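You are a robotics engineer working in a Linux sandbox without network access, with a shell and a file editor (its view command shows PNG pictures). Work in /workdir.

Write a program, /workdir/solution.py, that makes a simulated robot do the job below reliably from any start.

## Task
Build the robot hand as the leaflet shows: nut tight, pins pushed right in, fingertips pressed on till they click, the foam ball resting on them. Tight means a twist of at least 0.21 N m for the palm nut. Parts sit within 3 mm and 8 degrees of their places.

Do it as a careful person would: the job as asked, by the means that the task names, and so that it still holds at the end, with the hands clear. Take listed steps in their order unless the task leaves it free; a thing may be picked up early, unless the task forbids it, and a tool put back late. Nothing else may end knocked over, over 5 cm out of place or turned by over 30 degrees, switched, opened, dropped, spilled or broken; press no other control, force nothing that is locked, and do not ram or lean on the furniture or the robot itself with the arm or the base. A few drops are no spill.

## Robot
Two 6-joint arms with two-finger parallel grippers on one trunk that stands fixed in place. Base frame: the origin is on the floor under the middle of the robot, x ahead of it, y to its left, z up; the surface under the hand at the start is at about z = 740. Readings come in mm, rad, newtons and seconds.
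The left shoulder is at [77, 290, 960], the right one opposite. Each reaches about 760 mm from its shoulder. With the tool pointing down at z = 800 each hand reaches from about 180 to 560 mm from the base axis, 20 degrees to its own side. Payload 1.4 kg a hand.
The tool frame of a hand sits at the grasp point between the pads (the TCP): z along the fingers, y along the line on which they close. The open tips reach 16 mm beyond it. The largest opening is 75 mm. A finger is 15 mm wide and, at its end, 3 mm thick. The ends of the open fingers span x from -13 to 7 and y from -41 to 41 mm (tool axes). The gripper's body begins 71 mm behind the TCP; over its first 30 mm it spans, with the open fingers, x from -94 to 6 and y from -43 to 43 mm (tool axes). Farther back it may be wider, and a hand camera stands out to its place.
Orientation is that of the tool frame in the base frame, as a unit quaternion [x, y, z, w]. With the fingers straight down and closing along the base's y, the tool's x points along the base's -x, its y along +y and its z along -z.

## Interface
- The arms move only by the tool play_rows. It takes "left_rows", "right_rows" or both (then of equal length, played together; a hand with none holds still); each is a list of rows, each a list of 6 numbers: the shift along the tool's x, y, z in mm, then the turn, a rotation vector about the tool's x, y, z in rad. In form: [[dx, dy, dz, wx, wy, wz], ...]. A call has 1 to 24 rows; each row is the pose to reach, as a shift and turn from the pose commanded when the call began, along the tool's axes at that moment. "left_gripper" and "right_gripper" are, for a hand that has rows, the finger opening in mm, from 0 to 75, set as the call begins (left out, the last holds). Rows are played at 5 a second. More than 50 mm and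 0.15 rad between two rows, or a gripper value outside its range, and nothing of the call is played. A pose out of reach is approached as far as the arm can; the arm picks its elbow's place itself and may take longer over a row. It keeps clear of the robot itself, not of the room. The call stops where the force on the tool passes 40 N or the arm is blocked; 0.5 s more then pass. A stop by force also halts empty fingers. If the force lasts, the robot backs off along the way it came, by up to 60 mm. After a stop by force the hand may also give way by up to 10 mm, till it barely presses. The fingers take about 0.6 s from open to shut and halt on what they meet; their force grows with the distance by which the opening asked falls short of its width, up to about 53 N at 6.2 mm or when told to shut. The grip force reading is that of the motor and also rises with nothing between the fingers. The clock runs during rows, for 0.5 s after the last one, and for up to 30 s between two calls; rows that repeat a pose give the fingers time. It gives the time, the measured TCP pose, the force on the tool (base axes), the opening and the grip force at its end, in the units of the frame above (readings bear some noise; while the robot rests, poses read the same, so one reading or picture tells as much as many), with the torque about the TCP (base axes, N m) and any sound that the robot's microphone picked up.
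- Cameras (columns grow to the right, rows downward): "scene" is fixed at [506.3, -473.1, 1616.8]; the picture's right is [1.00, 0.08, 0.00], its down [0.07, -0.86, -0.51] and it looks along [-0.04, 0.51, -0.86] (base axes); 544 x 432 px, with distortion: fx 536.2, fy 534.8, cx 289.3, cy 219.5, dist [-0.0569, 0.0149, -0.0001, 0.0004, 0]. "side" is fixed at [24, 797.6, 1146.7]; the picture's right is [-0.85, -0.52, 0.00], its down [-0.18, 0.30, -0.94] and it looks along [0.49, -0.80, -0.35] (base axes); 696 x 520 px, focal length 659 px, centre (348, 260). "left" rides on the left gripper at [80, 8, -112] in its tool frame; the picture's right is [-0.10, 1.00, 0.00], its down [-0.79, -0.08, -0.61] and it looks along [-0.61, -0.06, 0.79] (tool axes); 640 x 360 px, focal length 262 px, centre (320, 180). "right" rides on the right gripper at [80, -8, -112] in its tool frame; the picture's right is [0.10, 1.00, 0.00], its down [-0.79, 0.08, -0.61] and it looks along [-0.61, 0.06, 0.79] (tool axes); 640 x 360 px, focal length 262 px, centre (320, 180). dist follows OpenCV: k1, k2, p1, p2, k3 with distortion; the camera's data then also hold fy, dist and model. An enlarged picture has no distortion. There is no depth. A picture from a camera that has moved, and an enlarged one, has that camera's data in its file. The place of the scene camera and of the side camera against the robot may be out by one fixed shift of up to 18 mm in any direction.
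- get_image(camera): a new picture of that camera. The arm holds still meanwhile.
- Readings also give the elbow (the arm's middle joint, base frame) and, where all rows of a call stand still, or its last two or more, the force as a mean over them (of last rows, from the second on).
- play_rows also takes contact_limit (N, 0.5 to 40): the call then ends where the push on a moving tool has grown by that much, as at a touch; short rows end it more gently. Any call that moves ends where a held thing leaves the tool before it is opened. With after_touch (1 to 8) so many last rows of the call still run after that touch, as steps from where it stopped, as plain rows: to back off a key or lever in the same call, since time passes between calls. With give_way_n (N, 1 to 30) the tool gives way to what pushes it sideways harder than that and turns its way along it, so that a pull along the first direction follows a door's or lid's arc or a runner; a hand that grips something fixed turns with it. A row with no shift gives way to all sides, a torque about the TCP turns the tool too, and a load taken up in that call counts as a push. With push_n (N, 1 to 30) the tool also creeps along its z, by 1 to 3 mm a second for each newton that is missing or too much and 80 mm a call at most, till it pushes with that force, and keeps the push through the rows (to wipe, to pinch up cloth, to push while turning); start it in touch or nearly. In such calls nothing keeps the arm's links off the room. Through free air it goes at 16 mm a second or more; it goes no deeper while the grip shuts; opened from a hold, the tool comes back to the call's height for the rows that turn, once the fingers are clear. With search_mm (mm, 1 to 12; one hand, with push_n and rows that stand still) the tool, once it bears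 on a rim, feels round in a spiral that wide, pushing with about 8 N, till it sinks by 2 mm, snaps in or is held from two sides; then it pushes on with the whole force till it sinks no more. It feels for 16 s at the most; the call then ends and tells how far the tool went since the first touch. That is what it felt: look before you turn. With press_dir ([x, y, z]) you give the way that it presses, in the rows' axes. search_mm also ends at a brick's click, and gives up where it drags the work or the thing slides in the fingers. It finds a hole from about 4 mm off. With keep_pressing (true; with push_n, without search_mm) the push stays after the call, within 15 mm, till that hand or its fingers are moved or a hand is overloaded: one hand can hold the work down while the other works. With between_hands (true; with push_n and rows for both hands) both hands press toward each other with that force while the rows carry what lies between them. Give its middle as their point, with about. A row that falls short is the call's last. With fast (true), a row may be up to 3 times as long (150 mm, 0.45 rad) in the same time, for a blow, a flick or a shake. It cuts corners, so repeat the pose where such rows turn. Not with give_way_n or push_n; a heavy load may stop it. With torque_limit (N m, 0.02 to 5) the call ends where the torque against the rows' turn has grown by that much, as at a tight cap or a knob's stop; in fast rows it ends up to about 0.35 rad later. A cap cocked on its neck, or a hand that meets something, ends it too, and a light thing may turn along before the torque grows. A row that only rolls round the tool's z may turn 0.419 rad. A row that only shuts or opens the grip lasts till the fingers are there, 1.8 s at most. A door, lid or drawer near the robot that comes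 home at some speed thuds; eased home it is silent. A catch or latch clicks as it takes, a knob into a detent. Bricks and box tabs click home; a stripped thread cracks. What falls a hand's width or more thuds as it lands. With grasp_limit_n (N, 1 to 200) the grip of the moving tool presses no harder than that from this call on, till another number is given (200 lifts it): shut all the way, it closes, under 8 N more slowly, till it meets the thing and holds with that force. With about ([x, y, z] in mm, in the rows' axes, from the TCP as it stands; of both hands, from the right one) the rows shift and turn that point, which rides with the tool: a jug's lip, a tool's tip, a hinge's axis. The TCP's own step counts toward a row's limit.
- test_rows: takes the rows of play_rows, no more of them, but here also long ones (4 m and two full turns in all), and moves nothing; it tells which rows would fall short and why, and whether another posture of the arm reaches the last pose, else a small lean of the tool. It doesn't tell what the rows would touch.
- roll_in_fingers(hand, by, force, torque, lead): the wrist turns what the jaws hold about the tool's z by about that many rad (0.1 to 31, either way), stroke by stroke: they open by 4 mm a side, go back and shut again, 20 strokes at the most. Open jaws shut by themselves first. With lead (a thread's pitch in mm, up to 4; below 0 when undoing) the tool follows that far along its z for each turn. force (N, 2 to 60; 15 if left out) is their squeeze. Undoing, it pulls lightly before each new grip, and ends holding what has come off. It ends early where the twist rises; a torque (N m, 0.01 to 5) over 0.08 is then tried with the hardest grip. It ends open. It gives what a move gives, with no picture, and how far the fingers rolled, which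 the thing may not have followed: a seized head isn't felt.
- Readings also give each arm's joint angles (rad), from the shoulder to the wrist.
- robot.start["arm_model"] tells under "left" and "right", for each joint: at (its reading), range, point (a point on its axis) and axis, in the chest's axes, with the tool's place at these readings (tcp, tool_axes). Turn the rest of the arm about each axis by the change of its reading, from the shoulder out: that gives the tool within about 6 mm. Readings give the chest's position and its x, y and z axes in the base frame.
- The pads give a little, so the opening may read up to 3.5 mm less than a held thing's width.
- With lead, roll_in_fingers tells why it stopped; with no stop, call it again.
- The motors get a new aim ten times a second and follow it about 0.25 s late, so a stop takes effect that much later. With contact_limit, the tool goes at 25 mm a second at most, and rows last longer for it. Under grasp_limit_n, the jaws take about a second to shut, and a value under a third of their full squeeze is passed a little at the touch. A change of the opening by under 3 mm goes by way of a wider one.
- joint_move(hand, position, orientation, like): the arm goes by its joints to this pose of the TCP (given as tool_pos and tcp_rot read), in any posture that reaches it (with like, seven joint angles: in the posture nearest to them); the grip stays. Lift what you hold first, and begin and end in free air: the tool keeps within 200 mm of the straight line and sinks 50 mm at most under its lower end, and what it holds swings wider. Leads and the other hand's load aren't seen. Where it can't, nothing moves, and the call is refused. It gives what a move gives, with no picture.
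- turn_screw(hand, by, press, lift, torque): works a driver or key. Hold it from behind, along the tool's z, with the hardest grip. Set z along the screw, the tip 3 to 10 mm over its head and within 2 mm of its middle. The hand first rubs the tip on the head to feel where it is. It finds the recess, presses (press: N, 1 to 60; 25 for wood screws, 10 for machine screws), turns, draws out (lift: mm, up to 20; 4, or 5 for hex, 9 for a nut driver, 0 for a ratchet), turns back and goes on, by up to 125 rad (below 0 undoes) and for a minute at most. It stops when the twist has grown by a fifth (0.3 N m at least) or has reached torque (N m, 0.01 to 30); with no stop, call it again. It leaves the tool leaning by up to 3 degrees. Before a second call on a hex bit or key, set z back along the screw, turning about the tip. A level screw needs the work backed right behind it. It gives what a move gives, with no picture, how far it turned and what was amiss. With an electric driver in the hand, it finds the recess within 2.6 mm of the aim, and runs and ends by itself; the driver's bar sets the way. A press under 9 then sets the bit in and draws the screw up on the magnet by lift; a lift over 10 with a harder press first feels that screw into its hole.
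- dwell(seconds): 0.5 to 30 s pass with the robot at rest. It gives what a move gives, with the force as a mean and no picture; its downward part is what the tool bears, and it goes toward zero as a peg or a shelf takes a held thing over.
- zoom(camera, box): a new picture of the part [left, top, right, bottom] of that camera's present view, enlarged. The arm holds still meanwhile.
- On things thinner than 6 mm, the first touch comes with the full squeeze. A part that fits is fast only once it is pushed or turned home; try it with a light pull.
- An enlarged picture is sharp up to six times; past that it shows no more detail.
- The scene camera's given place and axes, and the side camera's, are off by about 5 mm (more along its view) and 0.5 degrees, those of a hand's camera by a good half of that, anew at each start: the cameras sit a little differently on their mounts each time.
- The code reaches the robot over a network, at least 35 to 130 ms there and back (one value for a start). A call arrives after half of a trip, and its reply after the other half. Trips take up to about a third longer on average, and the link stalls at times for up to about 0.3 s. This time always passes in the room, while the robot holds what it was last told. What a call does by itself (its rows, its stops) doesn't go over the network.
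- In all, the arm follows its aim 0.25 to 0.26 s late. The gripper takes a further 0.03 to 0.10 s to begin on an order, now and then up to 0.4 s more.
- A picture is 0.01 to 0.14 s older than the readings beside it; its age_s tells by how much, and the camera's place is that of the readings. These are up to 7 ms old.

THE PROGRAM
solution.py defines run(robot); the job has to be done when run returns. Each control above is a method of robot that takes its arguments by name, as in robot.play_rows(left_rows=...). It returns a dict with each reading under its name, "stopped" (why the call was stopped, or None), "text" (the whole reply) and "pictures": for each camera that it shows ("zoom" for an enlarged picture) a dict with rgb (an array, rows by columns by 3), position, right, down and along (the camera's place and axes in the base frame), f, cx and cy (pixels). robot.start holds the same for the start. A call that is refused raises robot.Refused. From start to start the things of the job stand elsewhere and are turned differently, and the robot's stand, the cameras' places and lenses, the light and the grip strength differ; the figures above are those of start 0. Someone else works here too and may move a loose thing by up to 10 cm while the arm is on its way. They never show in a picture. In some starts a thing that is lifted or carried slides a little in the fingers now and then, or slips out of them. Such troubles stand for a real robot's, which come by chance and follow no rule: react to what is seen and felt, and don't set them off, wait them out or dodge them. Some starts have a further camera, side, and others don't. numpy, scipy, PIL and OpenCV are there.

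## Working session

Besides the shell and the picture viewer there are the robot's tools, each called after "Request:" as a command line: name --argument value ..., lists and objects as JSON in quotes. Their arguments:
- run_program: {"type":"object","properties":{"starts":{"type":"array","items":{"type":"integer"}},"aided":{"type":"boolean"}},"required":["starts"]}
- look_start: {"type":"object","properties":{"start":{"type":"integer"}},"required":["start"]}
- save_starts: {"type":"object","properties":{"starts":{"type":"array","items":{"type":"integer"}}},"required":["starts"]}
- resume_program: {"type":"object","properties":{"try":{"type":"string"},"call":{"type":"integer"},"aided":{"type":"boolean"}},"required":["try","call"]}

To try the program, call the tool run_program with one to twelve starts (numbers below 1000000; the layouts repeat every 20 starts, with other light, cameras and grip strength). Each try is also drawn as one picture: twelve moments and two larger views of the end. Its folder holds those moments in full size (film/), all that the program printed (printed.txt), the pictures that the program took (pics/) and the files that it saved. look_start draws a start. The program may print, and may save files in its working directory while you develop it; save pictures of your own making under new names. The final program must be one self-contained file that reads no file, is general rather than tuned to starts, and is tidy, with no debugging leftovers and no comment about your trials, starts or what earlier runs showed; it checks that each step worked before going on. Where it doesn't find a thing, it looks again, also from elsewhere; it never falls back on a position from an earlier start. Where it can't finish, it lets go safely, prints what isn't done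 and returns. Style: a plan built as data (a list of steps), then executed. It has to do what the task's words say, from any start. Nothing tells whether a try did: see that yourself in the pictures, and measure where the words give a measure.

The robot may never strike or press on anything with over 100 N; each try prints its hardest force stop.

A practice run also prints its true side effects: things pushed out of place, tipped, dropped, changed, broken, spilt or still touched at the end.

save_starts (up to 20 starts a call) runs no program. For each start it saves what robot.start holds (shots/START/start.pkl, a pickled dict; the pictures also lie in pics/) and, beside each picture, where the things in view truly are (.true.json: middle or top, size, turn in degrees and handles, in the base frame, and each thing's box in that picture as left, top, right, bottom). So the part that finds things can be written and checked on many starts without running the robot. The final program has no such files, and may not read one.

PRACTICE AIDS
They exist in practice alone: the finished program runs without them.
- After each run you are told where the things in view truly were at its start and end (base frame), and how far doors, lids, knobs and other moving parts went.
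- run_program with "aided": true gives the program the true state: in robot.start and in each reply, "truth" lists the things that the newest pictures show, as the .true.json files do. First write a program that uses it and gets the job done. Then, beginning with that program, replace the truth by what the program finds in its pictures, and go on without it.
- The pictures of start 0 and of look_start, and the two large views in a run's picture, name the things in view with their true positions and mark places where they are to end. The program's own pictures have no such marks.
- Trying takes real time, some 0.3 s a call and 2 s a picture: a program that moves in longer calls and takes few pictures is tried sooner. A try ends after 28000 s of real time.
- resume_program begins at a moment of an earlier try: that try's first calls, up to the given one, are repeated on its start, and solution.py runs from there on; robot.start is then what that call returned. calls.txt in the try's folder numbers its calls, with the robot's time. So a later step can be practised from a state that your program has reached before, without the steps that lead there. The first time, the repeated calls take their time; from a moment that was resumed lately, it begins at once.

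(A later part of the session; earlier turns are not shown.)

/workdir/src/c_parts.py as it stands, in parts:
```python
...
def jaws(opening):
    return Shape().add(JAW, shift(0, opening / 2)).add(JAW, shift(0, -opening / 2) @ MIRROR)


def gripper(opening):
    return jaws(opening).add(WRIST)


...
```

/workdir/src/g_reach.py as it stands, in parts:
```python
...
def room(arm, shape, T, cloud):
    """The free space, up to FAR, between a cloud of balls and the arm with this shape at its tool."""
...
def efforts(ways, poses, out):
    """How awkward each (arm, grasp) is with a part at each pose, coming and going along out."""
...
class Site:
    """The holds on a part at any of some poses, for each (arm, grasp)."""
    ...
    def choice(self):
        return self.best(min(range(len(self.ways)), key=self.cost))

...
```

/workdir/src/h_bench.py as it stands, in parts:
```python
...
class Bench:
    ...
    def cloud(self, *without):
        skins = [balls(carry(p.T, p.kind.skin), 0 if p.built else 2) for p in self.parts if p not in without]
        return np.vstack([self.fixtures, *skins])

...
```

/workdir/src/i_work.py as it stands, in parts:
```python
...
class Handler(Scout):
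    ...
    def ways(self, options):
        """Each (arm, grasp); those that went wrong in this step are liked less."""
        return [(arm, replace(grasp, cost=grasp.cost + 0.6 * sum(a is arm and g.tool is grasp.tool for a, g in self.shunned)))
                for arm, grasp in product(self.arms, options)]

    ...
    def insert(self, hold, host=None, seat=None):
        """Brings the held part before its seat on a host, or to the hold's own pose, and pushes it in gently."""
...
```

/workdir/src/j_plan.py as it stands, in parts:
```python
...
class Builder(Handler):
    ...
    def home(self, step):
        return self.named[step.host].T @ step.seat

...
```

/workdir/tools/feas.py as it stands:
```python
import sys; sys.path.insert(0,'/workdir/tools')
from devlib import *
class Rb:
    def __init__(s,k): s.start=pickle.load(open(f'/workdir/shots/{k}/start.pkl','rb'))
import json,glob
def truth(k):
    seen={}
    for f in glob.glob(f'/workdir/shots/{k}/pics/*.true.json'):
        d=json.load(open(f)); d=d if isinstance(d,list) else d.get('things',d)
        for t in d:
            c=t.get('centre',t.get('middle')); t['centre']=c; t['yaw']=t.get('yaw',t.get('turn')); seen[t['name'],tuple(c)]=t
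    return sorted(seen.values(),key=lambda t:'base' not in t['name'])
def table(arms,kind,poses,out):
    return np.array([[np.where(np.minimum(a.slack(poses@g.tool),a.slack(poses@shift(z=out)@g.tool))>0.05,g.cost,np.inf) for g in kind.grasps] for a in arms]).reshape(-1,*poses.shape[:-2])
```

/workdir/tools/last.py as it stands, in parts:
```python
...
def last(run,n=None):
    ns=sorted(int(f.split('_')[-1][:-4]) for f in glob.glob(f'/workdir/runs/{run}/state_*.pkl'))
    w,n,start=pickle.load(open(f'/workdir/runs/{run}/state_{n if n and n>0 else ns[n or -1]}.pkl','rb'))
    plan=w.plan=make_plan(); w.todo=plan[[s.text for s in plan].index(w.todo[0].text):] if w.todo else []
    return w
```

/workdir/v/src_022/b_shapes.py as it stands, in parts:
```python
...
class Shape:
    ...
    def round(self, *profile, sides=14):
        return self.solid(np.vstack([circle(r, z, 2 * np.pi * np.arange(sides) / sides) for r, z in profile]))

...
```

```bash
cd /workdir && cat src/c_parts.py src/e_arm.py
```

```text
# ---------------------------------------------------------------- the parts and the gripper

DOWN = pose(np.diag([-1.0, 1, -1]))
QUARTER, FLAT = turn(EZ * 90 * DEG), turn(-EY * 90 * DEG)
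JAW_TIP = 14.9
PEG = shift(-31.95, 0, 86.35)
GREEN, LIGHT, DARK, BLUE, RED, ORANGE, BRASS, WOOD, KNOWN = range(9)


def base_shape():
    cup = Shape().tube(13.2, 16.5, 30, 46).rings((13.2, 46), (16.5, 46.9), (16.5, 30)).flank((16.5, 30), (16.5, 46.9))
    shape = Shape().round((61, 0), (61, 12), sides=24).rings((61, 11.5), (61, 1.3))
    shape.round((45.85, 12), (45.85, 27.8), (43.7, 30), sides=24).flank((45.85, 12), (45.85, 27.8))
    shape.rings((45.85, 12), (45.85, 27.8)).around(Shape().add(cup, shift(23)))
    shape.around(Shape().add(Shape().rings((1.12, 13.5)), turn(EZ * 30 * DEG) @ shift(54)), 6)
    return shape.lathe((4, 30), (4, 91.7)).rings((2.96, 92.9))


def motor_shape():
    shape = Shape().lathe((13, 0.55), (13, 41.35)).lathe((2.95, 42.1), (2.95, 47.7), (1.8, 49))
    return shape.rings((13, 0.55), (13.27, 20.8), (13.27, 27), (13, 29.8), (13, 41.35), (2.95, 42.1), (1.8, 49))


def plate_shape():
    half, thick, top = 14.5, 7.2, 30.8
    arm = Shape().solid(corners((0, 67), (-half, half), (0, thick))).solid(corners((39, 67), (-half, half), (thick, top)))
    for z in (0, thick):
        arm.line((11, -half, z), (67, -half, z), (67, half, z), (11, half, z))
    for x, y, _ in corners((39, 67), (-half, half), (0,)):
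        arm.line((x, y, thick), (x, y, top))
    for box in (((39, 67), (-half, half), (top,)), ((43.7, 62.3), (-7.35, 7.35), (top,))):
        arm.line(*corners(*box)[[0, 1, 3, 2]], closed=True)
    arm.add(Shape().rings((3.9, thick)), shift(23)).add(Shape().rings((3.7, half)), shift(53, 0, 21) @ turn(EX * 90 * DEG))
    return Shape().around(arm).rings((4.35, thick))


def nut_shape():
    return Shape().lathe((14, 3), (14, 13.5)).lathe((8, 0), (8, 3)).rings((14, 3), (13.9, 13.5), (4.3, 14), (8, 0), (4.3, 0))


def finger_shape():
    outline = np.array([(7, 0), (7, 26.6), (21.6, 56.6), (-24.2, 86.35), (-39.9, 86.35), (-39.9, 78.65),
                        (5.05, 52.7), (-7, 26), (-7, 0)])
    faces = [np.insert(outline, 1, y, axis=1) for y in (-6.97, 6.97)]
    shape = Shape().line(*faces[0], closed=True).line(*faces[1], closed=True)
    for a, b in zip(*faces):
        shape.line(a, b)
    for link in ([0, 1, 7, 8], [1, 2, 6, 7], [2, 3, 4, 5, 6]):
        shape.solid(np.vstack([face[link] for face in faces]))
    shape.add(Shape().lathe((2.95, 0), (2.95, 8.15), (2, 9)).rings((2.95, 0), (2.95, 8.15)), PEG)
    return shape.add(Shape().rings((6.1, -7.3), (6.1, 7.3)), shift(12, 0, 55) @ turn(EX * 90 * DEG))


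def pin_shape():
    ends = [circle(9.06, z, (30 + 60 * np.arange(6)) * DEG) for z in (0.1, 15.8)]
    shape = Shape().solid(np.vstack(ends)).line(*ends[0], closed=True).line(*ends[1], closed=True)
    for a, b in zip(*ends):
        shape.line(a, b)
    return shape.lathe((1.4, -27.7), (2.95, -26), (2.95, 0.1)).rings((1.4, -27.7), (2.95, -26), (2.95, 0.1))


def jaw_shape():
    inner = [(5.49, 0, JAW_TIP), (5.8, 0, 0.8), (6.03, 3.22, -51.4)]
    outer = [(5.49, 2.97, JAW_TIP), (5.99, 7.56, -12.4), (6.07, 21.63, -46.1)]
    rear = [(-6.18, 0, JAW_TIP), (-26.7, 0.5, -9.4), (-45.6, 2.1, -29.4)]
    shape = Shape().line(*outer).line(outer[0], inner[0], *rear)
    shape.solid(inner[:2] + outer[:2] + rear[:2] + [(-6.18, 2.97, JAW_TIP), (-26.7, 6, -9.4)])
    shape.solid(inner[1:] + outer[1:] + rear[1:] + [(-45.6, 14, -29.4), (-26.7, 6, -9.4), (-45.6, 21.6, -51.4)])
    return shape.solid([rear[2], (-45.6, 14, -29.4), inner[2], outer[2], *corners((-94, 6), (3.3, 21.6), (-62, -71))])


def wrist_shape():
    """The gripper's body, the camera on its stick and the wrist."""
    shape = Shape().solid(corners((-94, 6), (-44, 44), (-101, -71))).solid(corners((-5, 85), (-14, 14), (-131, -116)))
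    shape.solid(carry(shift(80, 0, -112) @ turn(-EY * 38 * DEG), corners((-14, 14), (-22, 22), (-28, 0))))
    return shape.add(Shape().round((42, -101), (42, -200), sides=8), shift(-44))


JAW, WRIST, MIRROR = jaw_shape(), wrist_shape(), np.diag([1.0, -1, 1, 1])


def jaws(opening):
    return Shape().add(JAW, shift(0, opening / 2)).add(JAW, shift(0, -opening / 2) @ MIRROR)


def gripper(opening):
    return jaws(opening).add(WRIST)


@dataclass(eq=False)
class Grasp:
    """The tool's pose in the part's frame, the part's width there, and how little the grasp is liked.

    The jaws come and go square to their closing line, except in a skew grasp, which they leave along their own axis.
    """
    tool: np.ndarray
    width: float
    cost: float
    skew: bool = False


def grasps(place, width, leans=(0, 11, 22, 33, 44, 54, -11, -22, -33, -44), dislike=1.0):
    """Grasps from above a place, leaning about the jaws' line; the jaws' lowest corner is level with it."""
    found = []
    for lean in np.array(leans) * DEG:
        rise = 5.9 * (np.cos(lean) + abs(np.sin(lean)))
        tool = place @ shift(z=rise) @ turn(-EY * lean) @ DOWN @ shift(z=5.9 - JAW_TIP)
        found.append(Grasp(tool, width, lean ** 2 * (dislike if lean > 0 else 2)))
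    return found


def either_way(place, width, **more):
    return grasps(place, width, **more) + grasps(place @ turn(EZ * np.pi), width, **more)


@dataclass(eq=False)
class Rest:
    """A way in which a part can lie on the table, and the grasps that take it from there."""
    T: np.ndarray
    grasps: list


def fallen(T, place, width, **more):
    return Rest(T, either_way(inv(T) @ place, width, **more))


def fallen_finger(side):
    """A finger on its flat side is taken by the middle link."""
    flat = turn(EX * side * 90 * DEG)
    place = shift(5, 0, 37) @ turn(-EY * 65 * DEG) @ inv(flat) @ shift(z=-5)
    options = grasps(place, 13.5, (-52, -44, -33, -22, -11)) + grasps(place @ shift(-2) @ turn(EZ * np.pi), 13.5, (-11,))
    return Rest(shift(z=7.2) @ flat, [replace(grasp, cost=0, skew=True) for grasp in options])


@dataclass(eq=False)
class Kind:
    """A sort of part.

    colours: the least share of each; gloss: the share that may mirror the table; fold: its symmetry about z.
    It enters its seat along its own -z and meets it depth mm from home.
    hover: how far over it the open jaws stop to look.
    stages: how far from home it is aimed on its way in, and how far from home it may then still be.
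    pushes: the forces (N) that it is pushed in with; nudge: how far the aim is moved after a miss.
    sinks: how far from home it may be let go; pace: how far it is carried in a row.
    rests: the usual one comes first, and each is a quarter turn from the one before.
    """
    name: str
    shape: Shape
    colours: dict
    rests: list
    count: int = 1
    fold: int = 24
    hover: float = 60.0
    depth: float = 0.0
    stages: tuple = ()
    pushes: tuple = (2.0, 4.0)
    gloss: float = 0.0
    nudge: float = 1.2
    sinks: float = 4.0
    pace: float = 24.0
    squeeze: float = 200.0
    weight: float = 0.0

    def __post_init__(self):
        points = self.shape.points()
        self.middle = (points.min(0) + points.max(0)) / 2 * (1 if self.fold == 1 else EZ)
        self.radius = np.linalg.norm(points - self.middle, axis=1).max()
        self.turns = np.array([turn(EZ * 2 * np.pi * k / self.fold) for k in range(self.fold)])
        self.skin, self.grasps = self.shape.skin(), self.rests[0].grasps

    def rest(self, T):
        return max(self.rests, key=lambda rest: ((rest.T @ self.turns)[:, 2, :3] @ T[2, :3]).max())

    def resting(self, rest, place, step):
        """The poses that look different, a step of yaw apart, with the middle over a place on the table."""
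        period = 2 * np.pi / self.fold if abs(rest.T[2, 2]) > 0.9 else 2 * np.pi
        centred = shift(*-carry(rest.T, self.middle)[:2]) @ rest.T
        return [standing(*place[:2], yaw) @ centred for yaw in np.arange(0, period - 0.01 if period > 1 else 0.01, step)]


BASE = Kind("wrist base", base_shape(), {LIGHT: 0.1, DARK: 0.15},
            [Rest(EYE, [g for k in range(6) for g in grasps(standing(0, 0, k * 20 * DEG, 60), 8, (0, 8, 15, 22, 28, 34))])],
            fold=3, hover=48, gloss=0.1, weight=12.3)
MOTOR = Kind("motor", motor_shape(), {LIGHT: 0.01, DARK: 0, BLUE: 0.04},
             [Rest(EYE, grasps(shift(z=21), 26) + grasps(shift(z=29), 26, (56,), dislike=2)),
              fallen(shift(z=13) @ FLAT, shift(-29, 0, 5.5), 26)],
             count=3, depth=17, stages=((12, 13), (0, 3)), gloss=0.25, weight=1)
PLATE = Kind("palm plate", plate_shape(), {LIGHT: 0.4}, [Rest(EYE, either_way(shift(53, 0, 11) @ QUARTER, 28))],
             fold=3, depth=21, stages=((15, 17), (0, 3)), gloss=0.3, weight=2)
NUT = Kind("palm nut", nut_shape(), {BRASS: 0.6},
           [Rest(EYE, grasps(shift(z=3), 28)), fallen(shift(z=14) @ FLAT, shift(-10.5, 0, 6.5), 28),
            fallen(shift(z=13.7) @ DOWN, shift(z=2), 28)],
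           hover=45, depth=13, stages=((4, 9.5),), sinks=10.5)
FINGER = Kind("finger", finger_shape(), {BLUE: 0.85},
              [Rest(shift(z=8) @ turn(-EY * 2 * DEG), either_way(shift(z=52), 14)), fallen_finger(1), fallen_finger(-1)],
              count=3, fold=1, hover=65, depth=24, stages=((19, 20), (0, 3)), nudge=2.5, sinks=11)
PIN = Kind("pin", pin_shape(), {RED: 0.4},
           [fallen(shift(z=7.9) @ FLAT, shift(-9, 0, 2.4), 18.1, dislike=4), fallen(shift(z=15.9) @ DOWN, shift(z=2), 18.1)],
           count=3, fold=6, hover=40, depth=27, stages=((23, 23.5), (14, 16), (0, 8)), pushes=(1.2, 2.8), sinks=9)
TIP = Kind("fingertip", Shape().lathe((8, 0), (8, 12.3)).globe(8, 12.3).rings((8, 0)), {ORANGE: 0.6},
           [Rest(EYE, grasps(shift(z=3), 16)), fallen(shift(z=8) @ FLAT, shift(-10.5, 0, 2), 16)],
           count=3, hover=45, depth=9, stages=((4, 6),))
BALL = Kind("foam ball", Shape().globe(24.9, 25), {LIGHT: 0.85}, [Rest(EYE, grasps(shift(z=16), 50))],
            depth=9, stages=((0, 5),), pushes=(0.7,), sinks=6, pace=12, squeeze=8)
UPRIGHT = FINGER.rests[0]
KINDS = (BASE, PLATE, FINGER, BALL, MOTOR, NUT, PIN, TIP)
CLAMPS = either_way(inv(FLAT) @ shift(6, 0, -5) @ QUARTER, 47)
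HOLDER = Shape().solid(corners((-13, 13), (-13, 13), (-1, 21)))


# ---------------------------------------------------------------- one arm and its camera

NO_LOAD = np.zeros(6)


class Setback(Exception):
    """Something went wrong that a fresh attempt may put right."""


class Astray(Setback):
    """A part is not where it should be."""

    def __init__(self, text, part):
        super().__init__(text)
        self.part = part


def wrench(force=(0, 0, 0), torque=(0, 0, 0)):
    return np.r_[force, torque].astype(float)


def zoom_box(picture, T, centre, radius):
    """The part of a camera's picture that shows a ball of this radius."""
    height, width = picture["rgb"].shape[:2]
    x, y, depth = carry(inv(T), centre)
    scale = picture["f"] / max(depth, 30)
    half = np.array([width / height, 1]) * np.clip(radius * scale, height / 12, height / 2)
    middle = np.clip([picture["cx"] + x * scale, picture["cy"] + y * scale], half, (width, height) - half)
    return [int(round(value)) for value in (*(middle - half), *(middle + half))]


class Arm:
    """Moves in true poses. The errors are the joints' zeros, their sag, and the shift and tilt of the foot."""
    SPRINGS = np.array([80, 80, 80, 10, 10, 10.0])
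    USUAL = np.r_[np.zeros(6), 0, 0.015, 0.01, 0.07, 0.05, 0, np.zeros(6)]
    SCATTER = np.r_[np.full(6, 0.06), 0, 0.02, 0.02, 0.04, 0.04, 0, 10, 10, 5, 0.012, 0.012, 0]

    def __init__(self, robot, side):
        self.robot, self.side, self.lens = robot, side, robot.start["pictures"][side]
        self.chain = Chain(robot.start["arm_model"][side], np.array(robot.start["chest position"]))
        self.errors, self.sightings, self.earlier = self.USUAL, [], []
        self.note(robot.start)
        self.sent, self.goal, self.lead = self.read, self.T, np.zeros(6)
        self.stalk, self.mounts = np.array([80, 7.85 * np.sign(self.chain.foot[1]), -111.6]), []
        self.camera = pose((inv(self.read) @ camera_pose(self.lens))[:3, :3], self.stalk)
        self.held, self.grip, self.origin, self.load = None, None, None, NO_LOAD
        self.retreat, self.clear, self.halted, self.swaying, self.heard = None, 75.0, False, False, ""

    def note(self, reply):
        self.reply = reply
        self.read = pose(Rotation.from_quat(reply[f"{self.side}_tcp_rot"]).as_matrix(), reply[f"{self.side}_tool_pos"])
        self.width = reply[f"{self.side}_grip_width"]

    @property
    def q(self):
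        q = self.chain.inverse(self.read)
        return np.array(self.reply[f"{self.side}_joint angles"])[Chain.USED] if np.isnan(q).any() else q

    @property
    def T(self):
        return self.true(self.q)

    def _footing(self, errors):
        return shift(*self.chain.points[0]) @ from_row(errors[12:]) @ shift(*-self.chain.points[0])

    def _levers(self, q):
        return -self.chain.jacobian(q, (-44, 0, -110))[2]

    def true(self, q):
        """Where the tool is when the joints read q."""
        return self._footing(self.errors) @ self.chain.forward(q + self.errors[:6] + self.errors[6:12] * self._levers(q))

    def rough_joints(self, poses):
        return self.chain.inverse(inv(self._footing(self.errors)) @ poses) - self.errors[:6]

    def slack(self, poses):
        return self.chain.slack(self.rough_joints(poses))

    def joints(self, T):
        """What the joints read when the tool is at T."""
        q = self.rough_joints(T)
        if np.isnan(q).any():
            raise Setback(f"out of the {self.side} arm's reach")
        return q - self.errors[6:12] * self._levers(q)

    def learn(self, T):
        """Takes in that the tool truly is at T now. Sightings from an earlier place may lie a little off together."""
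        self.sightings.append((self.q, self._levers(self.q), inv(T)))

        def misses(shares):
            errors = self.USUAL + shares[:18] * self.SCATTER
            footing = self._footing(errors)
            places = (self.sightings, footing), (self.earlier, standing(*shares[18:] * (12, 12, 0.02), 0) @ footing)
            rows = [to_row(back @ foot @ self.chain.forward(q + errors[:6] + errors[6:12] * levers))
                    for sightings, foot in places for q, levers, back in sightings]
            return np.r_[np.ravel(rows / np.repeat([0.5, 0.0025], 3)), shares]

        self.errors = self.USUAL + least_squares(misses, np.zeros(21), method="lm").x[:18] * self.SCATTER
        self.goal = self.true(self.chain.inverse(self.sent) - self.lead)

    def play(self, path, opening=None, **options):
        """Plays a path of joint angles. Any stop but one on torque is a setback."""
        poses, last = [], self.sent
        for q in path:
            T = self.chain.forward(q)
            count = int(max(np.divide(gap(last, T), (48, 0.145)))) + 1
            poses += [blend(last, T, (k + 1) / count) for k in range(count)]
            last = T
        if opening is not None:
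            options[f"{self.side}_gripper"] = float(np.clip(opening, 0, 75))
        for chunk in np.array_split(poses or [self.sent], max(1, -(-len(poses) // 24))):
            rows = [to_row(inv(self.sent) @ T).tolist() for T in chunk]
            self.note(self.robot.play_rows(**{f"{self.side}_rows": rows}, **options))
            self.sent, self.heard = chunk[-1], self.heard + str(self.reply.get("heard", ""))
            if self.reply["stopped"] or "out of reach" in self.reply["text"]:
                self.goal, self.lead, self.load = self.T, np.zeros(6), self.burden()
                self.sent, self.halted = self.chain.forward(self.q + self.strain(self.q, self.load)), True
                if "torque_limit" not in options:
                    raise Setback(f"the {self.side} arm {self.reply['stopped'] or 'fell short'}")
                return

    def set_jaws(self, opening, squeeze=200.0):
        self.play([], opening, grasp_limit_n=squeeze)

    def burden(self):
        return wrench(EZ * self.held.kind.weight) if self.held else NO_LOAD

    def strain(self, q, load):
        """How far the soft joints have to be led to bear a force and torque at the TCP."""
        return self.chain.jacobian(q).T @ load / self.SPRINGS if load.any() else 0.0

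    def follow(self, poses, load=None, **options):
        """Goes through true poses, a row each, while the load that the tool bears changes to load."""
        loads = np.linspace(self.load, self.load if load is None else load, len(poses) + 1)[1:]
        path = [q + self.lead + self.strain(q, part) for q, part in zip(map(self.joints, poses), loads)]
        self.goal, self.load = poses[-1], loads[-1]
        self.play(path, **options)

    def glide(self, T, step=12.0, rows=1, **options):
        """Goes in a straight line, at most step mm a row."""
        count = max(rows, int(max(np.divide(gap(self.goal, T), (step, step / 120)))) + 1)
        self.follow([blend(self.goal, T, (k + 1) / count) for k in range(count)], **options)

    def settle(self, T, within=1.0, step=12.0):
        """Goes to T and leads the joints against their friction till the readings agree."""
        if T is not self.goal:
            self.glide(T, step)
        for _ in range(3):
            if gap(self.T, T)[0] < within:
                break
            self.lead = np.clip(self.lead + 0.7 * (self.joints(T) - self.q), -0.03, 0.03)
            self.follow([T])

    def back_off(self):
        """Leaves close quarters for the pose of retreat; with no part held, eases off and opens first."""
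        if self.retreat is not None:
            if not self.held:
                self.lead = np.zeros(6)
                self.follow([self.T] * 3, NO_LOAD)
                self.set_jaws(self.clear)
            retreat, self.retreat = self.retreat, None
            self.glide(retreat, load=self.burden())

    def sweep(self, path, opening=None):
        """Travels along a path of joint angles."""
        self.lead, self.goal, self.swaying = np.zeros(6), self.true(path[-1]), True
        self.play([q + self.strain(q, self.load) for q in path], opening)
        if self.halted and not self.held:
            self.halted = False
            if max(np.divide(gap(self.sent, self.read), (6, 0.03))) > 1:
                self.sent = self.read
                self.play(path[-1:])

    def calm(self):
        """Stands still till the soft arm has stopped swaying."""
        for _ in range(3 * self.swaying):
            before, self.swaying = self.read, False
            self.play([])
            if gap(before, self.read)[0] < 2:
                break

    def look(self, centre=None, radius=None):
        """A view from the hand, enlarged round a point if one is given."""
        self.calm()
        if centre is None:
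            picture = self.robot.get_image(camera=self.side)["pictures"][self.side]
        else:
            box = zoom_box(self.lens, self.T @ self.camera, centre, radius)
            picture = self.robot.zoom(camera=self.side, box=box)["pictures"]["zoom"]
        self.note(self.reply)
        given = camera_pose(picture)
        self.mounts.append(np.r_[given[:3, 3] - carry(self.read, self.stalk), to_row(inv(self.read) @ given)[3:]])
        offset, twist = np.split(np.median(self.mounts, axis=0), 2)
        self.read = shift(*-offset) @ given @ turn(-twist) @ shift(*-self.stalk)
        return View(picture, self.T @ self.camera)

    def find_camera(self):
        """Measures how the camera sits on the gripper from the jaws' outlines."""
        fit = Fit(EYE, doubt(EYE, self.camera, 2.5, 0.2))
        for opening in (75, 45, 15):
            self.set_jaws(opening)
            view, shape = self.look(self.T[:3, 3], 32), jaws(self.width)
            view.T = self.camera
            start = fit.T if fit.length else slide(view, shape, [EYE], reach=8)[0]
            fit = refine(view, shape, fit, start=start)
        self.camera = inv(fit.T) @ self.camera
```

```bash
cd /workdir && cat tools/devlib.py tools/last.py tools/log.sh tools/ed.py; ls tools; ls runs | tail -25; cat solution.py
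```

```text
import glob,os
os.environ.setdefault('OMP_NUM_THREADS','1')
for _f in sorted(glob.glob('/workdir/src/[a-y]_*.py'))+['/workdir/tools/dev.py']:
    exec(compile(open(_f).read(),_f,'exec'))
import sys; sys.path.insert(0,'/workdir/tools')
import devlib
from feas import *
np.set_printoptions(precision=2)
def last(run,n=None):
    ns=sorted(int(f.split('_')[-1][:-4]) for f in glob.glob(f'/workdir/runs/{run}/state_*.pkl'))
    w,n,start=pickle.load(open(f'/workdir/runs/{run}/state_{n if n and n>0 else ns[n or -1]}.pkl','rb'))
    plan=w.plan=make_plan(); w.todo=plan[[s.text for s in plan].index(w.todo[0].text):] if w.todo else []
    return w
#!/bin/bash
# compact view of a run's log: of several fits to one picture only the best is shown
python - "$@" <<'PY'
import sys,re
out=[]
for l in open(f'/workdir/runs/{sys.argv[1]}/dev.txt'):
    m=re.match(r'  fit \d+ (c\d+) t=\d+ . (.*) s=([\d.]+)',l)
    if m and out and out[-1][0]==m.group(1,2):
        if float(m[3])>out[-1][1]: out[-1]=(m.group(1,2),float(m[3]),l)
    else: out.append((m and m.group(1,2),m and float(m[3]),l))
for o in out: print(re.sub(r'  +',' ',o[2].rstrip()).replace('[ ','[').replace(' ]',']')[:170])
PY
def sub(path,old,new,count=1):
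    path=path if '/' in path else [f for f in __import__('glob').glob('/workdir/src/*.py') if f.split('/')[-1].startswith(path)][0]
    s=open(path).read(); assert s.count(old)>=1,('missing',old[:70]); assert count!=1 or s.count(old)==1,('many',old[:70])
    open(path,'w').write(s.replace(old,new))
__pycache__
cases.py
col.py
dev.py
devlib.py
dry.py
dryall.sh
ed.py
feas.py
fit2.py
fit3.py
fit4.py
fit5.py
harvest.py
lagstat.py
last.py
log.sh
model_fit.py
mont.py
poses.py
rep.py
replay.py
scores.py
stats.py
t2.py
t3.py
t_chart.py
t_find.py
t_wake.py
tgrip.py
top.py
022_start35
022_start36
022_start37
022_start38
022_start39
024_start29
024_start32
024_start35
024_start37
024_start41
024_start42
024_start43
024_start45
024_start46
024_start47
025_start29
025_start32
025_start35
025_start37
025_start41
025_start42
025_start43
025_start45
025_start46
025_start47
import sys; sys.path.insert(0,'/workdir/tools')
from devlib import *
def run(robot): dev_run(robot)
```

```bash
cd /workdir && cat tools/dev.py; cat src/a_geometry.py | sed -n 1,165p
```

```text
"""development helpers: exec'd after devlib in the same namespace"""
import pickle,time,os
from PIL import Image
np.set_printoptions(suppress=True,linewidth=200,precision=1)
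def truth_parts(truth):
    out=[]
    for t in truth:
        c=t['centre']; n=t['name']; y=t['yaw']*DEG
        if 'base' in n: out.append(Part(BASE,standing(*c[:2],y+90*DEG)))
        elif 'plate' in n: out.append(Part(PLATE,standing(*c[:2],y+90*DEG)@shift(-11.3)))
        elif 'motor' in n: out.append(Part(MOTOR,standing(*c[:2])))
        elif 'nut' in n: out.append(Part(NUT,standing(*c[:2])))
        elif 'robot finger' in n: out.append(Part(FINGER,standing(*c[:2],y,795.4)@turn(-EY*2*DEG)@shift(9.2,0,-47.5)))
        elif 'pin' in n: out.append(Part(PIN,standing(*c[:2],y+90*DEG)@shift(-6)@PIN.rests[0]))
        elif 'fingertip' in n: out.append(Part(TIP,standing(*c[:2])))
        elif 'ball' in n: out.append(Part(BALL,standing(*c[:2])))
    return out
def rd(T):
    r=to_row(T); r[3:]/=DEG; return r
def overlay(view,shape,T,screens,up=1.5):
    im=cv2.resize(view.rgb,None,fx=up,fy=up,interpolation=cv2.INTER_CUBIC)
    tr=Trace(view,shape,T,screens,most=700)
    if len(tr.points):
        tr.seek(4); m,t=tr.misses(T,max(1,0.3*view.scale(T[:3,3])))
        for p,tt in zip(tr.pixels,t): cv2.circle(im,tuple(np.round(((p+.5)*up-.5)*16).astype(int).tolist()),12,(0,255,0) if tt>.3 else (255,0,255),-1,cv2.LINE_AA,4)
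    return im
FITS=[0]; LOGF=[None]
def dlog(*a):
    if LOGF[0] is None: LOGF[0]=open('dev.txt','w',buffering=1)
    print(*a,file=LOGF[0])
_measure=Bench.measure
KEEP=[True]
def measure(self,arm,view,parts,prior,*a,**k):
    f=_measure(self,arm,view,parts,prior,*a,**k); FITS[0]+=1
    part=parts[0]; shape=joined(parts); pts=carry(f.T,shape.points()); c=pts.mean(0)
    scr=self.screens(view,c,np.linalg.norm(pts-c,axis=1).max(),*parts)+[Shape().add(jaws(arm.width),arm.T)]
    if KEEP[0]:
        os.makedirs('fit',exist_ok=True); im=overlay(view,shape,f.T,scr); cv2.putText(im,f'{FITS[0]} {f.score:.2f}',(5,25),0,.8,(255,255,0),2); Image.fromarray(im).save(f'fit/{FITS[0]:03d}.jpg',quality=85)
        pickle.dump(dict(call=arm.robot.n,f=view.f,centre=view.centre,C=view.T,tool=arm.T,width=arm.width,held=arm.held,parts=parts,all=self.parts,prior=prior,fit=f,args=(a,k)),open(f'fit/{FITS[0]:03d}.pkl','wb'))
    d=carry(f.T,part.kind.middle)-carry(prior.T,part.kind.middle)
    dlog(f'  fit {FITS[0]} c{arm.robot.n} t={arm.reply["clock"]:.0f} {arm.side[0]} {part.kind.name}{"*" if part is arm.held else ""}{"+%d"%(len(parts)-1) if len(parts)>1 else ""} s={f.score:.2f} n={f.length:.0f} d={d} r={rd(f.T@inv(prior.T))[3:]} z={f.T[2,3]-TABLE:.1f} tilt={f.T[:2,2]/DEG}')
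    return f
Bench.measure=measure
import copyreg
KINDS_BY_NAME={k.name:k for k in (BASE,MOTOR,PLATE,NUT,FINGER,PIN,TIP,BALL)}
def _kind(n): return KINDS_BY_NAME[n]
copyreg.pickle(Kind,lambda k:(_kind,(k.name,)))
def _none(): return None
class Counting:
    def __init__(s,robot,n=0): s.r=robot; s.n=n; s.start=robot.start; s.Refused=robot.Refused; s.truth=None; s.pics=0; s.log=open('replies.txt','w',buffering=1); s.rec=open('replies.pkl','wb',buffering=0); pickle.dump(robot.start,s.rec)
    def __reduce__(s): return (_none,())
    def __getattr__(s,name):
        f=getattr(s.r,name)
        def call(**k):
            s.n+=1; r=f(**k); s.truth=r.get('truth',s.truth); s.pics+=bool(r.get('pictures'))
            extra={a:b for a,b in r.items() if not a.startswith(('left_','right_','chest')) and a not in('stopped','text','clock','pictures','truth','taken') and 'stop' not in a and 'joints allow' not in a and 'of its own' not in a}
            if extra or r.get('stopped'): dlog('   call',s.n,name,r.get('stopped'),extra)
            print(f'#{s.n} {name}',r['text'],file=s.log)
            pickle.dump((name,k,{**r,'pictures':{c:{**p,'rgb':cv2.imencode('.png',np.uint8(p['rgb']))[1]} for c,p in r.get('pictures',{}).items()}}),s.rec)
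            if r.get('clock',0)>LIMIT[0]: print('TIME LIMIT'); raise Enough
            return r
        return call
LIMIT=[2000]
def save(w,tag):
    pickle.dump((w,w.robot.n,w.robot.start),open(f'state_{w.robot.n}.pkl','wb')); dlog('=== saved',tag,w.robot.n)
def load(robot,path):
    w,n,start=pickle.load(open('/workdir/runs/'+path,'rb')); w.robot=Counting(robot,n); w.robot.start=start
    for a in w.arms: a.robot=w.robot
    plan=w.plan=make_plan(); w.todo=plan[[s.text for s in plan].index(w.todo[0].text):]
    return w
def _logged(cls,name,text):
    f=getattr(cls,name)
    def g(self,*a,**k):
        r=f(self,*a,**k); dlog(' ',name,text(self,r,*a)); return r
    setattr(cls,name,g)
def _hold(h): return f'{h.arm.side[0]} lean {-np.arcsin((h.T@h.grasp.tool)[2,0])/DEG:.0f} open {h.opening:.0f} cost {h.cost:.2f}'
_logged(Handler,'pick',lambda s,r,p,h:f'{p.kind.name} {_hold(h)} w={h.arm.width} at {h.T[:2,3]}')
_logged(Handler,'put_down',lambda s,r,h:f'{_hold(h)} at {h.T[:2,3]} yaw {heading(h.T[:3,0])/DEG:.0f}')
_logged(Handler,'insert',lambda s,r,h,*a:f'{_hold(h)} load={h.arm.load[:3]} F={h.arm.reply[h.arm.side+"_wrist_force"]}')
_logged(Handler,'press',lambda s,r,a,tool,out,aim,least:f'c{a.robot.n} aim {aim} {r} at {(a.T-tool)[:3,3]@out:.1f} side={np.cross(out,np.cross((a.T-tool)[:3,3],out))} push {np.linalg.norm(a.load):.1f} F={a.reply[a.side+"_wrist_force"]}')
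_logged(Scout,'inspect',lambda s,r,a,p,h:f'{p.kind.name} {r:.2f}')
_route=route
def route(arm,goal,shape,cloud,*a):
    p=_route(arm,goal,shape,cloud,*a); rm=[room(arm,shape,arm.true(q),cloud) for q in p]
    if min(rm)<min(8,rm[0]-2,rm[-1]-2): dlog('   tight route',np.round(rm).astype(int).tolist())
    return p
class Enough(Exception): pass
def dev_run(robot,state=None,until=None):
    import traceback
    w=load(robot,state) if state else Builder(Counting(robot),make_plan())
    t0=time.process_time()
    class Todo(list):
        def __reduce__(s): return (list,(list(s),))
        def __getitem__(s,i):
            r=list.__getitem__(s,i)
            if isinstance(i,slice):
                w.todo=Todo(r); save(w,f'after {list.__getitem__(s,0).text} t={max(a.reply["clock"] for a in w.arms):.0f} cpu={time.process_time()-t0:.0f}')
                if until and until in list.__getitem__(s,0).text: raise Enough
                return w.todo
            return r
    w.todo=Todo(w.todo); rec=Builder.recover
    def recover(self,sb): dlog('!!! setback',sb,' < '.join(f.name for f in traceback.extract_tb(sb.__traceback__)[::-1])); return rec(self,sb)
    Builder.recover=recover
    try: sb=w.work()
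    except Enough: return
    if w.todo:
        print('FAILED at',w.todo[0].text)
        for action in (w.recover,w.withdraw):
            with suppress(Setback,robot.Refused): action(sb)
    else: print('built')
"""Builds the robot hand of the leaflet: motors, palm plate, nut, fingers, pins, fingertips, ball.

Every part has a small solid model. Its edges are fitted to the pictures, so that the held part and
its seat are measured by the same hand camera, and the arm's own errors drop out.
Lengths are in mm, angles in rad, poses are 4 x 4 matrices.
"""
from contextlib import suppress
from copy import copy
from dataclasses import dataclass, replace
from functools import cached_property, partial
from itertools import permutations, product

import cv2
import numpy as np
from scipy.optimize import least_squares
from scipy.spatial import ConvexHull
from scipy.spatial.distance import cdist
from scipy.spatial.transform import Rotation

TABLE = 740.0
DEG = np.pi / 180
THIRD = 2 * np.pi / 3
EX, EY, EZ = np.eye(3)


# ---------------------------------------------------------------- poses

def unit(v):
    v = np.asarray(v, float)
    return v / np.maximum(np.linalg.norm(v, axis=-1, keepdims=True), 1e-12)


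def pose(rotation, position=(0, 0, 0)):
    T = np.eye(4)
    T[:3, :3], T[:3, 3] = rotation, position
    return T


def shift(x=0.0, y=0.0, z=0.0):
    return pose(np.eye(3), (x, y, z))


def turn(rotvec):
    return pose(cv2.Rodrigues(np.asarray(rotvec, float))[0])


def inv(T):
    return pose(T[:3, :3].T, -T[:3, :3].T @ T[:3, 3])


def carry(T, points):
    return np.asarray(points, float) @ T[:3, :3].T + T[:3, 3]


def from_row(row):
    return shift(*row[:3]) @ turn(row[3:])


def to_row(T):
    return np.r_[T[:3, 3], Rotation.from_matrix(T[:3, :3]).as_rotvec()]


def gap(A, B):
    """Distance and angle between two poses."""
    row = to_row(inv(A) @ B)
    return np.linalg.norm(row[:3]), np.linalg.norm(row[3:])


def blend(A, B, share):
    return A @ from_row(share * to_row(inv(A) @ B))


def heading(v):
    return np.arctan2(v[1], v[0])


def wrap(angle, period=2 * np.pi):
    return (angle + period / 2) % period - period / 2


def angle_between(a, b):
    return np.arccos(np.clip(unit(a) @ unit(b), -1, 1))


def swing(a, b):
    """The least turn that takes direction a to direction b."""
    return turn(unit(np.cross(a, b)) * angle_between(a, b))


def spun(T, centre, axis, degrees):
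    return [shift(*centre) @ turn(axis * angle * DEG) @ shift(*-centre) @ T for angle in degrees]


def standing(x, y, yaw=0.0, z=TABLE):
    return shift(x, y, z) @ turn(EZ * yaw)


# ---------------------------------------------------------------- arm kinematics

class Chain:
    """The six joints of an arm: a turret, three pitch joints, a side swing and a roll."""
    USED = [0, 1, 3, 4, 5, 6]

    def __init__(self, model, chest):
        self.rest = np.array(model["at"])[self.USED]
        self.low, self.high = np.array(model["range"])[self.USED].T
        self.points = np.array(model["point"])[self.USED] + chest
        self.axes = unit(np.array(model["axis"])[self.USED])
        axes = Rotation.from_matrix(np.array(model["tool_axes"]).T).as_matrix()
        self.tool = pose(axes, np.array(model["tcp"]) + chest)
        wrist = self.points[5] + self.axes[5] * ((self.points[4] - self.points[5]) @ self.axes[5])
        self.wrist = carry(inv(self.tool), wrist)
        self.foot = self.points[0, :2]
        self.offset = np.linalg.norm(self.points[1, :2] - self.foot)
        self.upper, self.fore, self.drop = np.linalg.norm(np.diff([*self.points[1:4], wrist], axis=0), axis=1)
        self.zero = self._angles(self.tool[None])[0]
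        nudged = np.array([self.forward(self.rest + 0.01 * e) for e in np.eye(6)])
        self.sign = np.sign(np.diag(self._angles(nudged) - self.zero))

    def links(self, q):
        """How far each link has moved from its rest pose."""
        T, moved = np.eye(4), []
        for point, axis, angle in zip(self.points, self.axes, q - self.rest):
            R = cv2.Rodrigues(axis * angle)[0]
            T = T @ pose(R, point - R @ point)
            moved.append(T)
        return moved

    def forward(self, q):
        return self.links(q)[-1] @ self.tool

    def jacobian(self, q, point=(0, 0, 0)):
        """The shift (m) and turn of a point of the tool for a turn of each joint, in the base's axes."""
        links = np.array(self.links(q))
        axes = np.einsum("jab,jb->ja", links[:, :3, :3], self.axes)
        points = np.einsum("jab,jb->ja", links[:, :3, :3], self.points) + links[:, :3, 3]
        return np.c_[np.cross(axes, carry(links[-1] @ self.tool, point) - points) / 1000, axes].T

    def _angles(self, T):
        x, z = T[:, :3, 0], T[:, :3, 2]
        wrist = T[:, :3, :3] @ self.wrist + T[:, :3, 3]
        flat = wrist[:, :2] - self.foot
        out = np.c_[unit(flat), np.zeros(len(T))]
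        side = np.cross(EZ, out)
        pitch = np.arctan2((z * out).sum(1), -z[:, 2])
        lean = np.arcsin(np.clip((z * side).sum(1), -1, 1))
        inward = -(out * np.cos(pitch)[:, None] + EZ * np.sin(pitch)[:, None])
        roll = np.arctan2((np.cross(inward, x) * z).sum(1), (inward * x).sum(1))
        r = np.linalg.norm(flat, axis=1) - self.offset - self.drop * np.sin(pitch)
        h = wrist[:, 2] - self.points[1, 2] + self.drop * np.cos(pitch)
        cosine = (r * r + h * h - self.upper ** 2 - self.fore ** 2) / (2 * self.upper * self.fore)
        elbow = np.where(np.abs(cosine) < 1.04, np.arccos(np.clip(cosine, -1, 0.997)), np.nan)
        shoulder = np.arctan2(r, h) - np.arctan2(self.fore * np.sin(elbow), self.upper + self.fore * np.cos(elbow))
        return np.c_[np.arctan2(flat[:, 1], flat[:, 0]), shoulder, elbow, -pitch - shoulder - elbow, lean, roll]

    def inverse(self, T):
        """Joint angles for one pose or many; NaN where the arm is too short."""
        q = self.rest + self.sign * (self._angles(np.reshape(T, (-1, 4, 4))) - self.zero)
        return q.reshape(np.shape(T)[:-2] + (6,))

    def slack(self, q):
        """The least angle that any joint has left; below zero it is out of reach."""
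        room = np.minimum(q - self.low, self.high - q)
        room[..., 2] -= 0.48
        return np.nan_to_num(room.min(-1), nan=-1.0)
```

```bash
cd /workdir && bash tools/log.sh 025_start29 | awk '/put the first pin/,/put the third pin/' | head -70
```

```text
=== saved after put the first pin on the palm plate t=919 cpu=76 651
 fit 326 c654 t=922 l wrist base+5 s=0.60 n=788 d=[0.1 -0.1 -0.4] r=[-0.1 -0.2 0.] z=-0.4 tilt=[-0.2 0.1]
 fit 327 c654 t=922 l pin s=0.76 n=101 d=[-0.7 0.1 0.7] r=[-5.2 1. 0.7] z=92.4 tilt=[2.9 57.]
 inspect pin 0.08
=== saved after push the first pin right in t=922 cpu=77 654
 fit 342 c659 t=938 r pin s=0.74 n=154 d=[1.3 0.7 -1.7] r=[-0.2 -0.1 0.8] z=6.0 tilt=[-48.9 29.9]
 fit 343 c662 t=940 r pin s=0.73 n=149 d=[-0.1 -0.2 0.3] r=[0.1 0.1 -0.1] z=6.3 tilt=[-48.8 30.]
 pick pin r lean 1 open 38 cost 0.05 w=17.1 at [314.6 -1.5]
 fit 344 c671 t=953 r pin* s=0.57 n=120 d=[-0.3 0.6 0.5] r=[-0.5 0.3 -0.1] z=51.9 tilt=[28.4 -49.8]
 put_down r lean -0 open 38 cost 0.04 at [311. 24.8] yaw 120
 fit 346 c685 t=980 l pin s=0.67 n=172 d=[1.6 -0.7 -2.3] r=[-0.6 -0.3 -0.1] z=5.6 tilt=[28.5 -49.7]
 fit 347 c688 t=982 l pin s=0.63 n=170 d=[0.6 0.4 -0.3] r=[-0.3 0.1 0.] z=5.4 tilt=[28.5 -49.7]
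 pick pin l lean -0 open 38 cost 0.00 w=17.1 at [314.5 30.4]
 fit 348 c695 t=991 l pin* s=0.54 n=146 d=[-0.4 0.1 0.2] r=[1.6 1.4 0.3] z=90.5 tilt=[-50.6 -27.]
 fit 350 c696 t=991 l wrist base+6 s=0.84 n=368 d=[-0.3 0.8 -1.6] r=[-0.5 0.1 -0.1] z=-1.6 tilt=[0.1 0.5]
 fit 351 c699 t=994 l pin* s=0.57 n=136 d=[-0. -0. -0.] r=[0.1 0.1 0.] z=90.4 tilt=[-51.3 -25.4]
 fit 353 c700 t=994 l palm plate+6 s=0.60 n=157 d=[0.6 0.3 1.] r=[0.2 -0.1 0.1] z=71.2 tilt=[-0. 0.]
 press c707 aim 23 True at 20.6 side=[-0.1 0.3 -2.3] push 1.2 F=[-0.8, -0.7, -0.5]
 press c709 aim 14 True at 13.2 side=[-0.7 1.4 -1.5] push 1.2 F=[-0.2, 0.1, -1.0]
 press c711 aim 0 True at 2.7 side=[-0.6 1.2 -1.3] push 1.2 F=[0.0, -2.6, -1.5]
 fit 354 c713 t=1011 l pin* s=0.00 n=0 d=[0. 0. 0.] r=[0. 0. 0.] z=90.6 tilt=[-51.3 -25.5]
 insert l lean -0 open 38 cost 0.38 load=[2.5 1.2 -0.] F=[-1.8, -0.6, -1.3]
 fit 355 c720 t=1024 l wrist base+6 s=0.61 n=810 d=[-0.1 0.2 -0.6] r=[-0.1 0. 0.4] z=-0.6 tilt=[0. 0.1]
 fit 356 c720 t=1024 l pin s=0.77 n=118 d=[-0.4 0.5 -0.] r=[2.7 -2.3 0.9] z=91.6 tilt=[-50.7 -26.5]
 inspect pin 0.14
=== saved after put the second pin on the palm plate t=1024 cpu=84 720
 fit 371 c723 t=1027 l wrist base+6 s=0.62 n=803 d=[-0.2 -0.3 -0.5] r=[-0.1 -0. -0.] z=-0.5 tilt=[-0. 0.1]
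 fit 372 c723 t=1027 l pin s=0.78 n=118 d=[-0.4 0.6 -0.1] r=[1.8 -2.6 0.9] z=91.7 tilt=[-50.7 -26.4]
 inspect pin 0.08
=== saved after push the second pin right in t=1027 cpu=85 723
 fit 387 c728 t=1041 r pin s=0.74 n=154 d=[0.8 3.6 -0.3] r=[0. -0.2 1.5] z=5.7 tilt=[-56.2 11.3]
 fit 388 c731 t=1043 r pin s=0.74 n=149 d=[-0.3 0.5 0.5] r=[0.2 -0.1 0.1] z=6.2 tilt=[-56.2 11.1]
 pick pin r lean 1 open 38 cost 0.02 w=17.1 at [362.2 -92.6]
 fit 390 c739 t=1052 r pin* s=0.58 n=115 d=[-0.1 1.3 -1.2] r=[-3.4 -0.8 -0.1] z=48.0 tilt=[-0.4 -57.2]
 put_down r lean -0 open 38 cost 0.02 at [350. -17.9] yaw 90
 fit 391 c751 t=1079 l pin s=0.62 n=172 d=[0.4 -0.9 -4.] r=[-1. 0.5 0.8] z=4.0 tilt=[0.8 -57.3]
 fit 392 c754 t=1081 l pin s=0.62 n=169 d=[-0.6 0.3 0.2] r=[-0.1 0. -0.1] z=4.3 tilt=[0.6 -57.3]
 pick pin l lean -0 open 38 cost 0.01 w=17.1 at [349.9 -16.8]
 fit 394 c761 t=1091 l pin* s=0.67 n=147 d=[0.1 -0. 0.8] r=[0.1 0.3 -0.3] z=90.0 tilt=[48. -31.3]
 fit 395 c762 t=1091 l wrist base+7 s=0.64 n=420 d=[0.6 -1.4 -0.9] r=[0.5 -0.2 -0.2] z=-0.9 tilt=[-0.2 -0.5]
 fit 397 c767 t=1095 l pin* s=0.67 n=147 d=[-0. 0. 0.1] r=[0. 0. 0.] z=93.5 tilt=[47.7 -31.8]
 fit 398 c768 t=1095 l palm plate+7 s=0.59 n=142 d=[-0.3 0.8 0.8] r=[-0.1 0. 0.1] z=71.7 tilt=[-0.2 -0.6]
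 press c775 aim 23 True at 19.7 side=[0.1 0.1 -1.6] push 1.2 F=[0.1, 0.3, -2.6]
 press c777 aim 14 True at 9.4 side=[0.1 0.2 -1.4] push 1.2 F=[-1.4, 0.8, -2.0]
 press c779 aim 0 True at -1.3 side=[0.1 0.2 -1.1] push 1.2 F=[1.8, -0.7, -1.1]
 fit 399 c781 t=1112 l pin* s=0.00 n=0 d=[0. 0. 0.] r=[0. 0. 0.] z=92.2 tilt=[47.6 -31.9]
 insert l lean -0 open 38 cost 0.27 load=[-2.3 1.5 0.] F=[2.8, -1.6, -1.8]
 fit 400 c787 t=1121 l wrist base+7 s=0.70 n=819 d=[-0.1 0.4 -0.2] r=[-0. 0.1 -0.4] z=-0.2 tilt=[0.1 0.]
 fit 401 c787 t=1121 l pin s=0.73 n=45 d=[-1.3 0.7 0.1] r=[1.5 0.7 0.1] z=92.6 tilt=[47.5 -31.9]
 inspect pin -1.39
=== saved after put the third pin on the palm plate t=1121 cpu=93 787
```

```bash
cd /workdir && cat > /tmp/c1.py <<'E'
import sys; sys.path.insert(0,'/workdir/tools')
from last import *
for run in ('025_start29','025_start35','025_start37','025_start47'):
    ns=sorted(int(f.split('_')[-1][:-4]) for f in glob.glob(f'/workdir/runs/{run}/state_*.pkl'))
    for n in ns:
        w=last(run,n)
        if w.todo and w.todo[0].action is Builder.clamp:
            step=w.todo[0]; pin=w.named[step.name]
            s=Site(w.ways(CLAMPS), w.home(step)[None], EZ*FINGER.hover, w.bench.cloud(pin))
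            out=[]
            for way in np.argsort(s.efforts[:,0])[:5]:
                if np.isfinite(s.efforts[way,0]):
                    arm,g=s.ways[way]
                    out.append((arm.side[0],round(s.efforts[way,0],2),[round(room(arm,sh,s.poses[0]@g.tool,s.cloud),1) for sh in (gripper(67),jaws(47),jaws(50))]))
            print(run,step.name,s.choice() is not None,str(out).replace('np.float64',''))
E
python /tmp/c1.py; grep -n "clamp\|CLAMP" v/src_022/*.py | head
```

```text
025_start29 first pin False [('l', (0.01), [(-7.6), (-8.8), (-9.1)]), ('l', (0.03), [(0.3), (-2.6), (-2.6)]), ('l', (0.04), [(-9.6), (-9.0), (-9.0)]), ('r', (0.14), [(8.9), (-0.4), (1.1)]), ('r', (0.16), [(-3.6), (-0.4), (1.1)])]
025_start29 second pin False [('l', (0.01), [(9.1), (-0.4), (1.1)]), ('l', (0.02), [(6.8), (-0.4), (1.1)]), ('l', (0.08), [(-4.7), (-0.4), (1.1)]), ('l', (0.12), [(9.0), (-0.4), (1.1)]), ('r', (0.13), [(8.9), (-0.4), (1.1)])]
025_start29 third pin False [('l', (0.05), [(8.9), (-0.4), (1.1)]), ('l', (0.08), [(-9.1), (-9.1), (-8.9)]), ('l', (0.08), [(8.9), (-0.4), (1.1)]), ('l', (0.09), [(6.6), (-0.4), (1.1)]), ('l', (0.11), [(-1.4), (-4.0), (-3.0)])]
025_start35 first pin False [('r', (0.02), [(7.2), (-0.4), (1.1)]), ('l', (0.05), [(8.9), (-0.4), (1.1)]), ('r', (0.07), [(-4.1), (-0.4), (1.1)]), ('l', (0.08), [(-7.9), (-8.7), (-9.1)]), ('l', (0.08), [(7.2), (-0.4), (1.1)])]
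025_start35 second pin False [('l', (0.01), [(-7.6), (-8.8), (-9.2)]), ('l', (0.03), [(0.3), (-2.2), (-2.0)]), ('r', (0.04), [(-7.6), (-8.8), (-9.2)]), ('r', (0.07), [(0.3), (-2.2), (-2.0)]), ('l', (0.09), [(0.0), (-0.4), (1.1)])]
025_start35 third pin False [('l', (0.03), [(6.3), (-0.4), (1.1)]), ('r', (0.03), [(-7.5), (-9.2), (-9.3)]), ('r', (0.06), [(0.6), (-2.0), (-2.0)]), ('l', (0.09), [(-4.7), (-0.4), (1.1)]), ('r', (0.14), [(9.0), (-0.4), (1.1)])]
025_start37 first pin False [('r', (0.02), [(7.6), (-0.4), (1.1)]), ('l', (0.06), [(8.9), (-0.4), (1.1)]), ('l', (0.07), [(-8.5), (-9.2), (-8.8)]), ('r', (0.07), [(-3.8), (-0.4), (1.1)]), ('l', (0.09), [(7.6), (-0.4), (1.1)])]
025_start37 second pin False [('l', (0.01), [(-7.8), (-9.0), (-9.3)]), ('l', (0.03), [(0.1), (-2.4), (-2.1)]), ('r', (0.04), [(-7.8), (-9.0), (-9.3)]), ('r', (0.06), [(0.1), (-2.4), (-2.1)]), ('l', (0.09), [(4.3), (-0.4), (1.1)])]
025_start37 third pin False [('l', (0.03), [(6.5), (-0.4), (1.1)]), ('r', (0.03), [(-7.9), (-8.8), (-9.1)]), ('r', (0.06), [(0.3), (-2.6), (-2.6)]), ('r', (0.08), [(-9.0), (-9.0), (-9.2)]), ('l', (0.09), [(-4.4), (-0.4), (1.1)])]
025_start47 first pin False [('l', (0.01), [(8.9), (-0.4), (1.1)]), ('l', (0.03), [(7.4), (-0.4), (1.1)]), ('l', (0.05), [(8.9), (-0.4), (1.1)]), ('l', (0.1), [(-3.9), (-0.4), (1.1)]), ('l', (0.21), [(-5.0), (-0.4), (1.1)])]
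025_start47 second pin False [('l', (0.0), [(-7.8), (-8.9), (-9.1)]), ('l', (0.03), [(0.5), (-2.4), (-2.4)]), ('l', (0.04), [(-9.3), (-8.9), (-9.1)]), ('l', (0.16), [(-15.0), (-9.3), (-9.1)]), ('l', (0.39), [(8.9), (-0.4), (1.1)])]
025_start47 third pin False [('l', (0.03), [(8.9), (-0.4), (1.1)]), ('l', (0.06), [(7.2), (-0.4), (1.1)]), ('l', (0.06), [(8.9), (-0.4), (1.1)]), ('r', (0.08), [(9.0), (-0.4), (1.1)]), ('l', (0.13), [(-8.2), (-8.9), (-8.8)])]
v/src_022/c_parts.py:167:CLAMPS = either_way(inv(FLAT) @ shift(6, 0, -5) @ QUARTER, 47)
v/src_022/j_plan.py:47:    costs += np.minimum(seating(CLAMPS, EYELET, FINGER.hover * EX).min(0), 3).sum(0) / 2
v/src_022/j_plan.py:182:    def clamp(self, step):
v/src_022/j_plan.py:185:        hold = Site(self.ways(CLAMPS), self.home(step)[None], EZ * FINGER.hover, self.bench.cloud(pin)).choice()
v/src_022/j_plan.py:253:        *(s for pin in pins for s in (pin, replace(pin, text=f"push the {pin.name} right in", action=Builder.clamp))),
```

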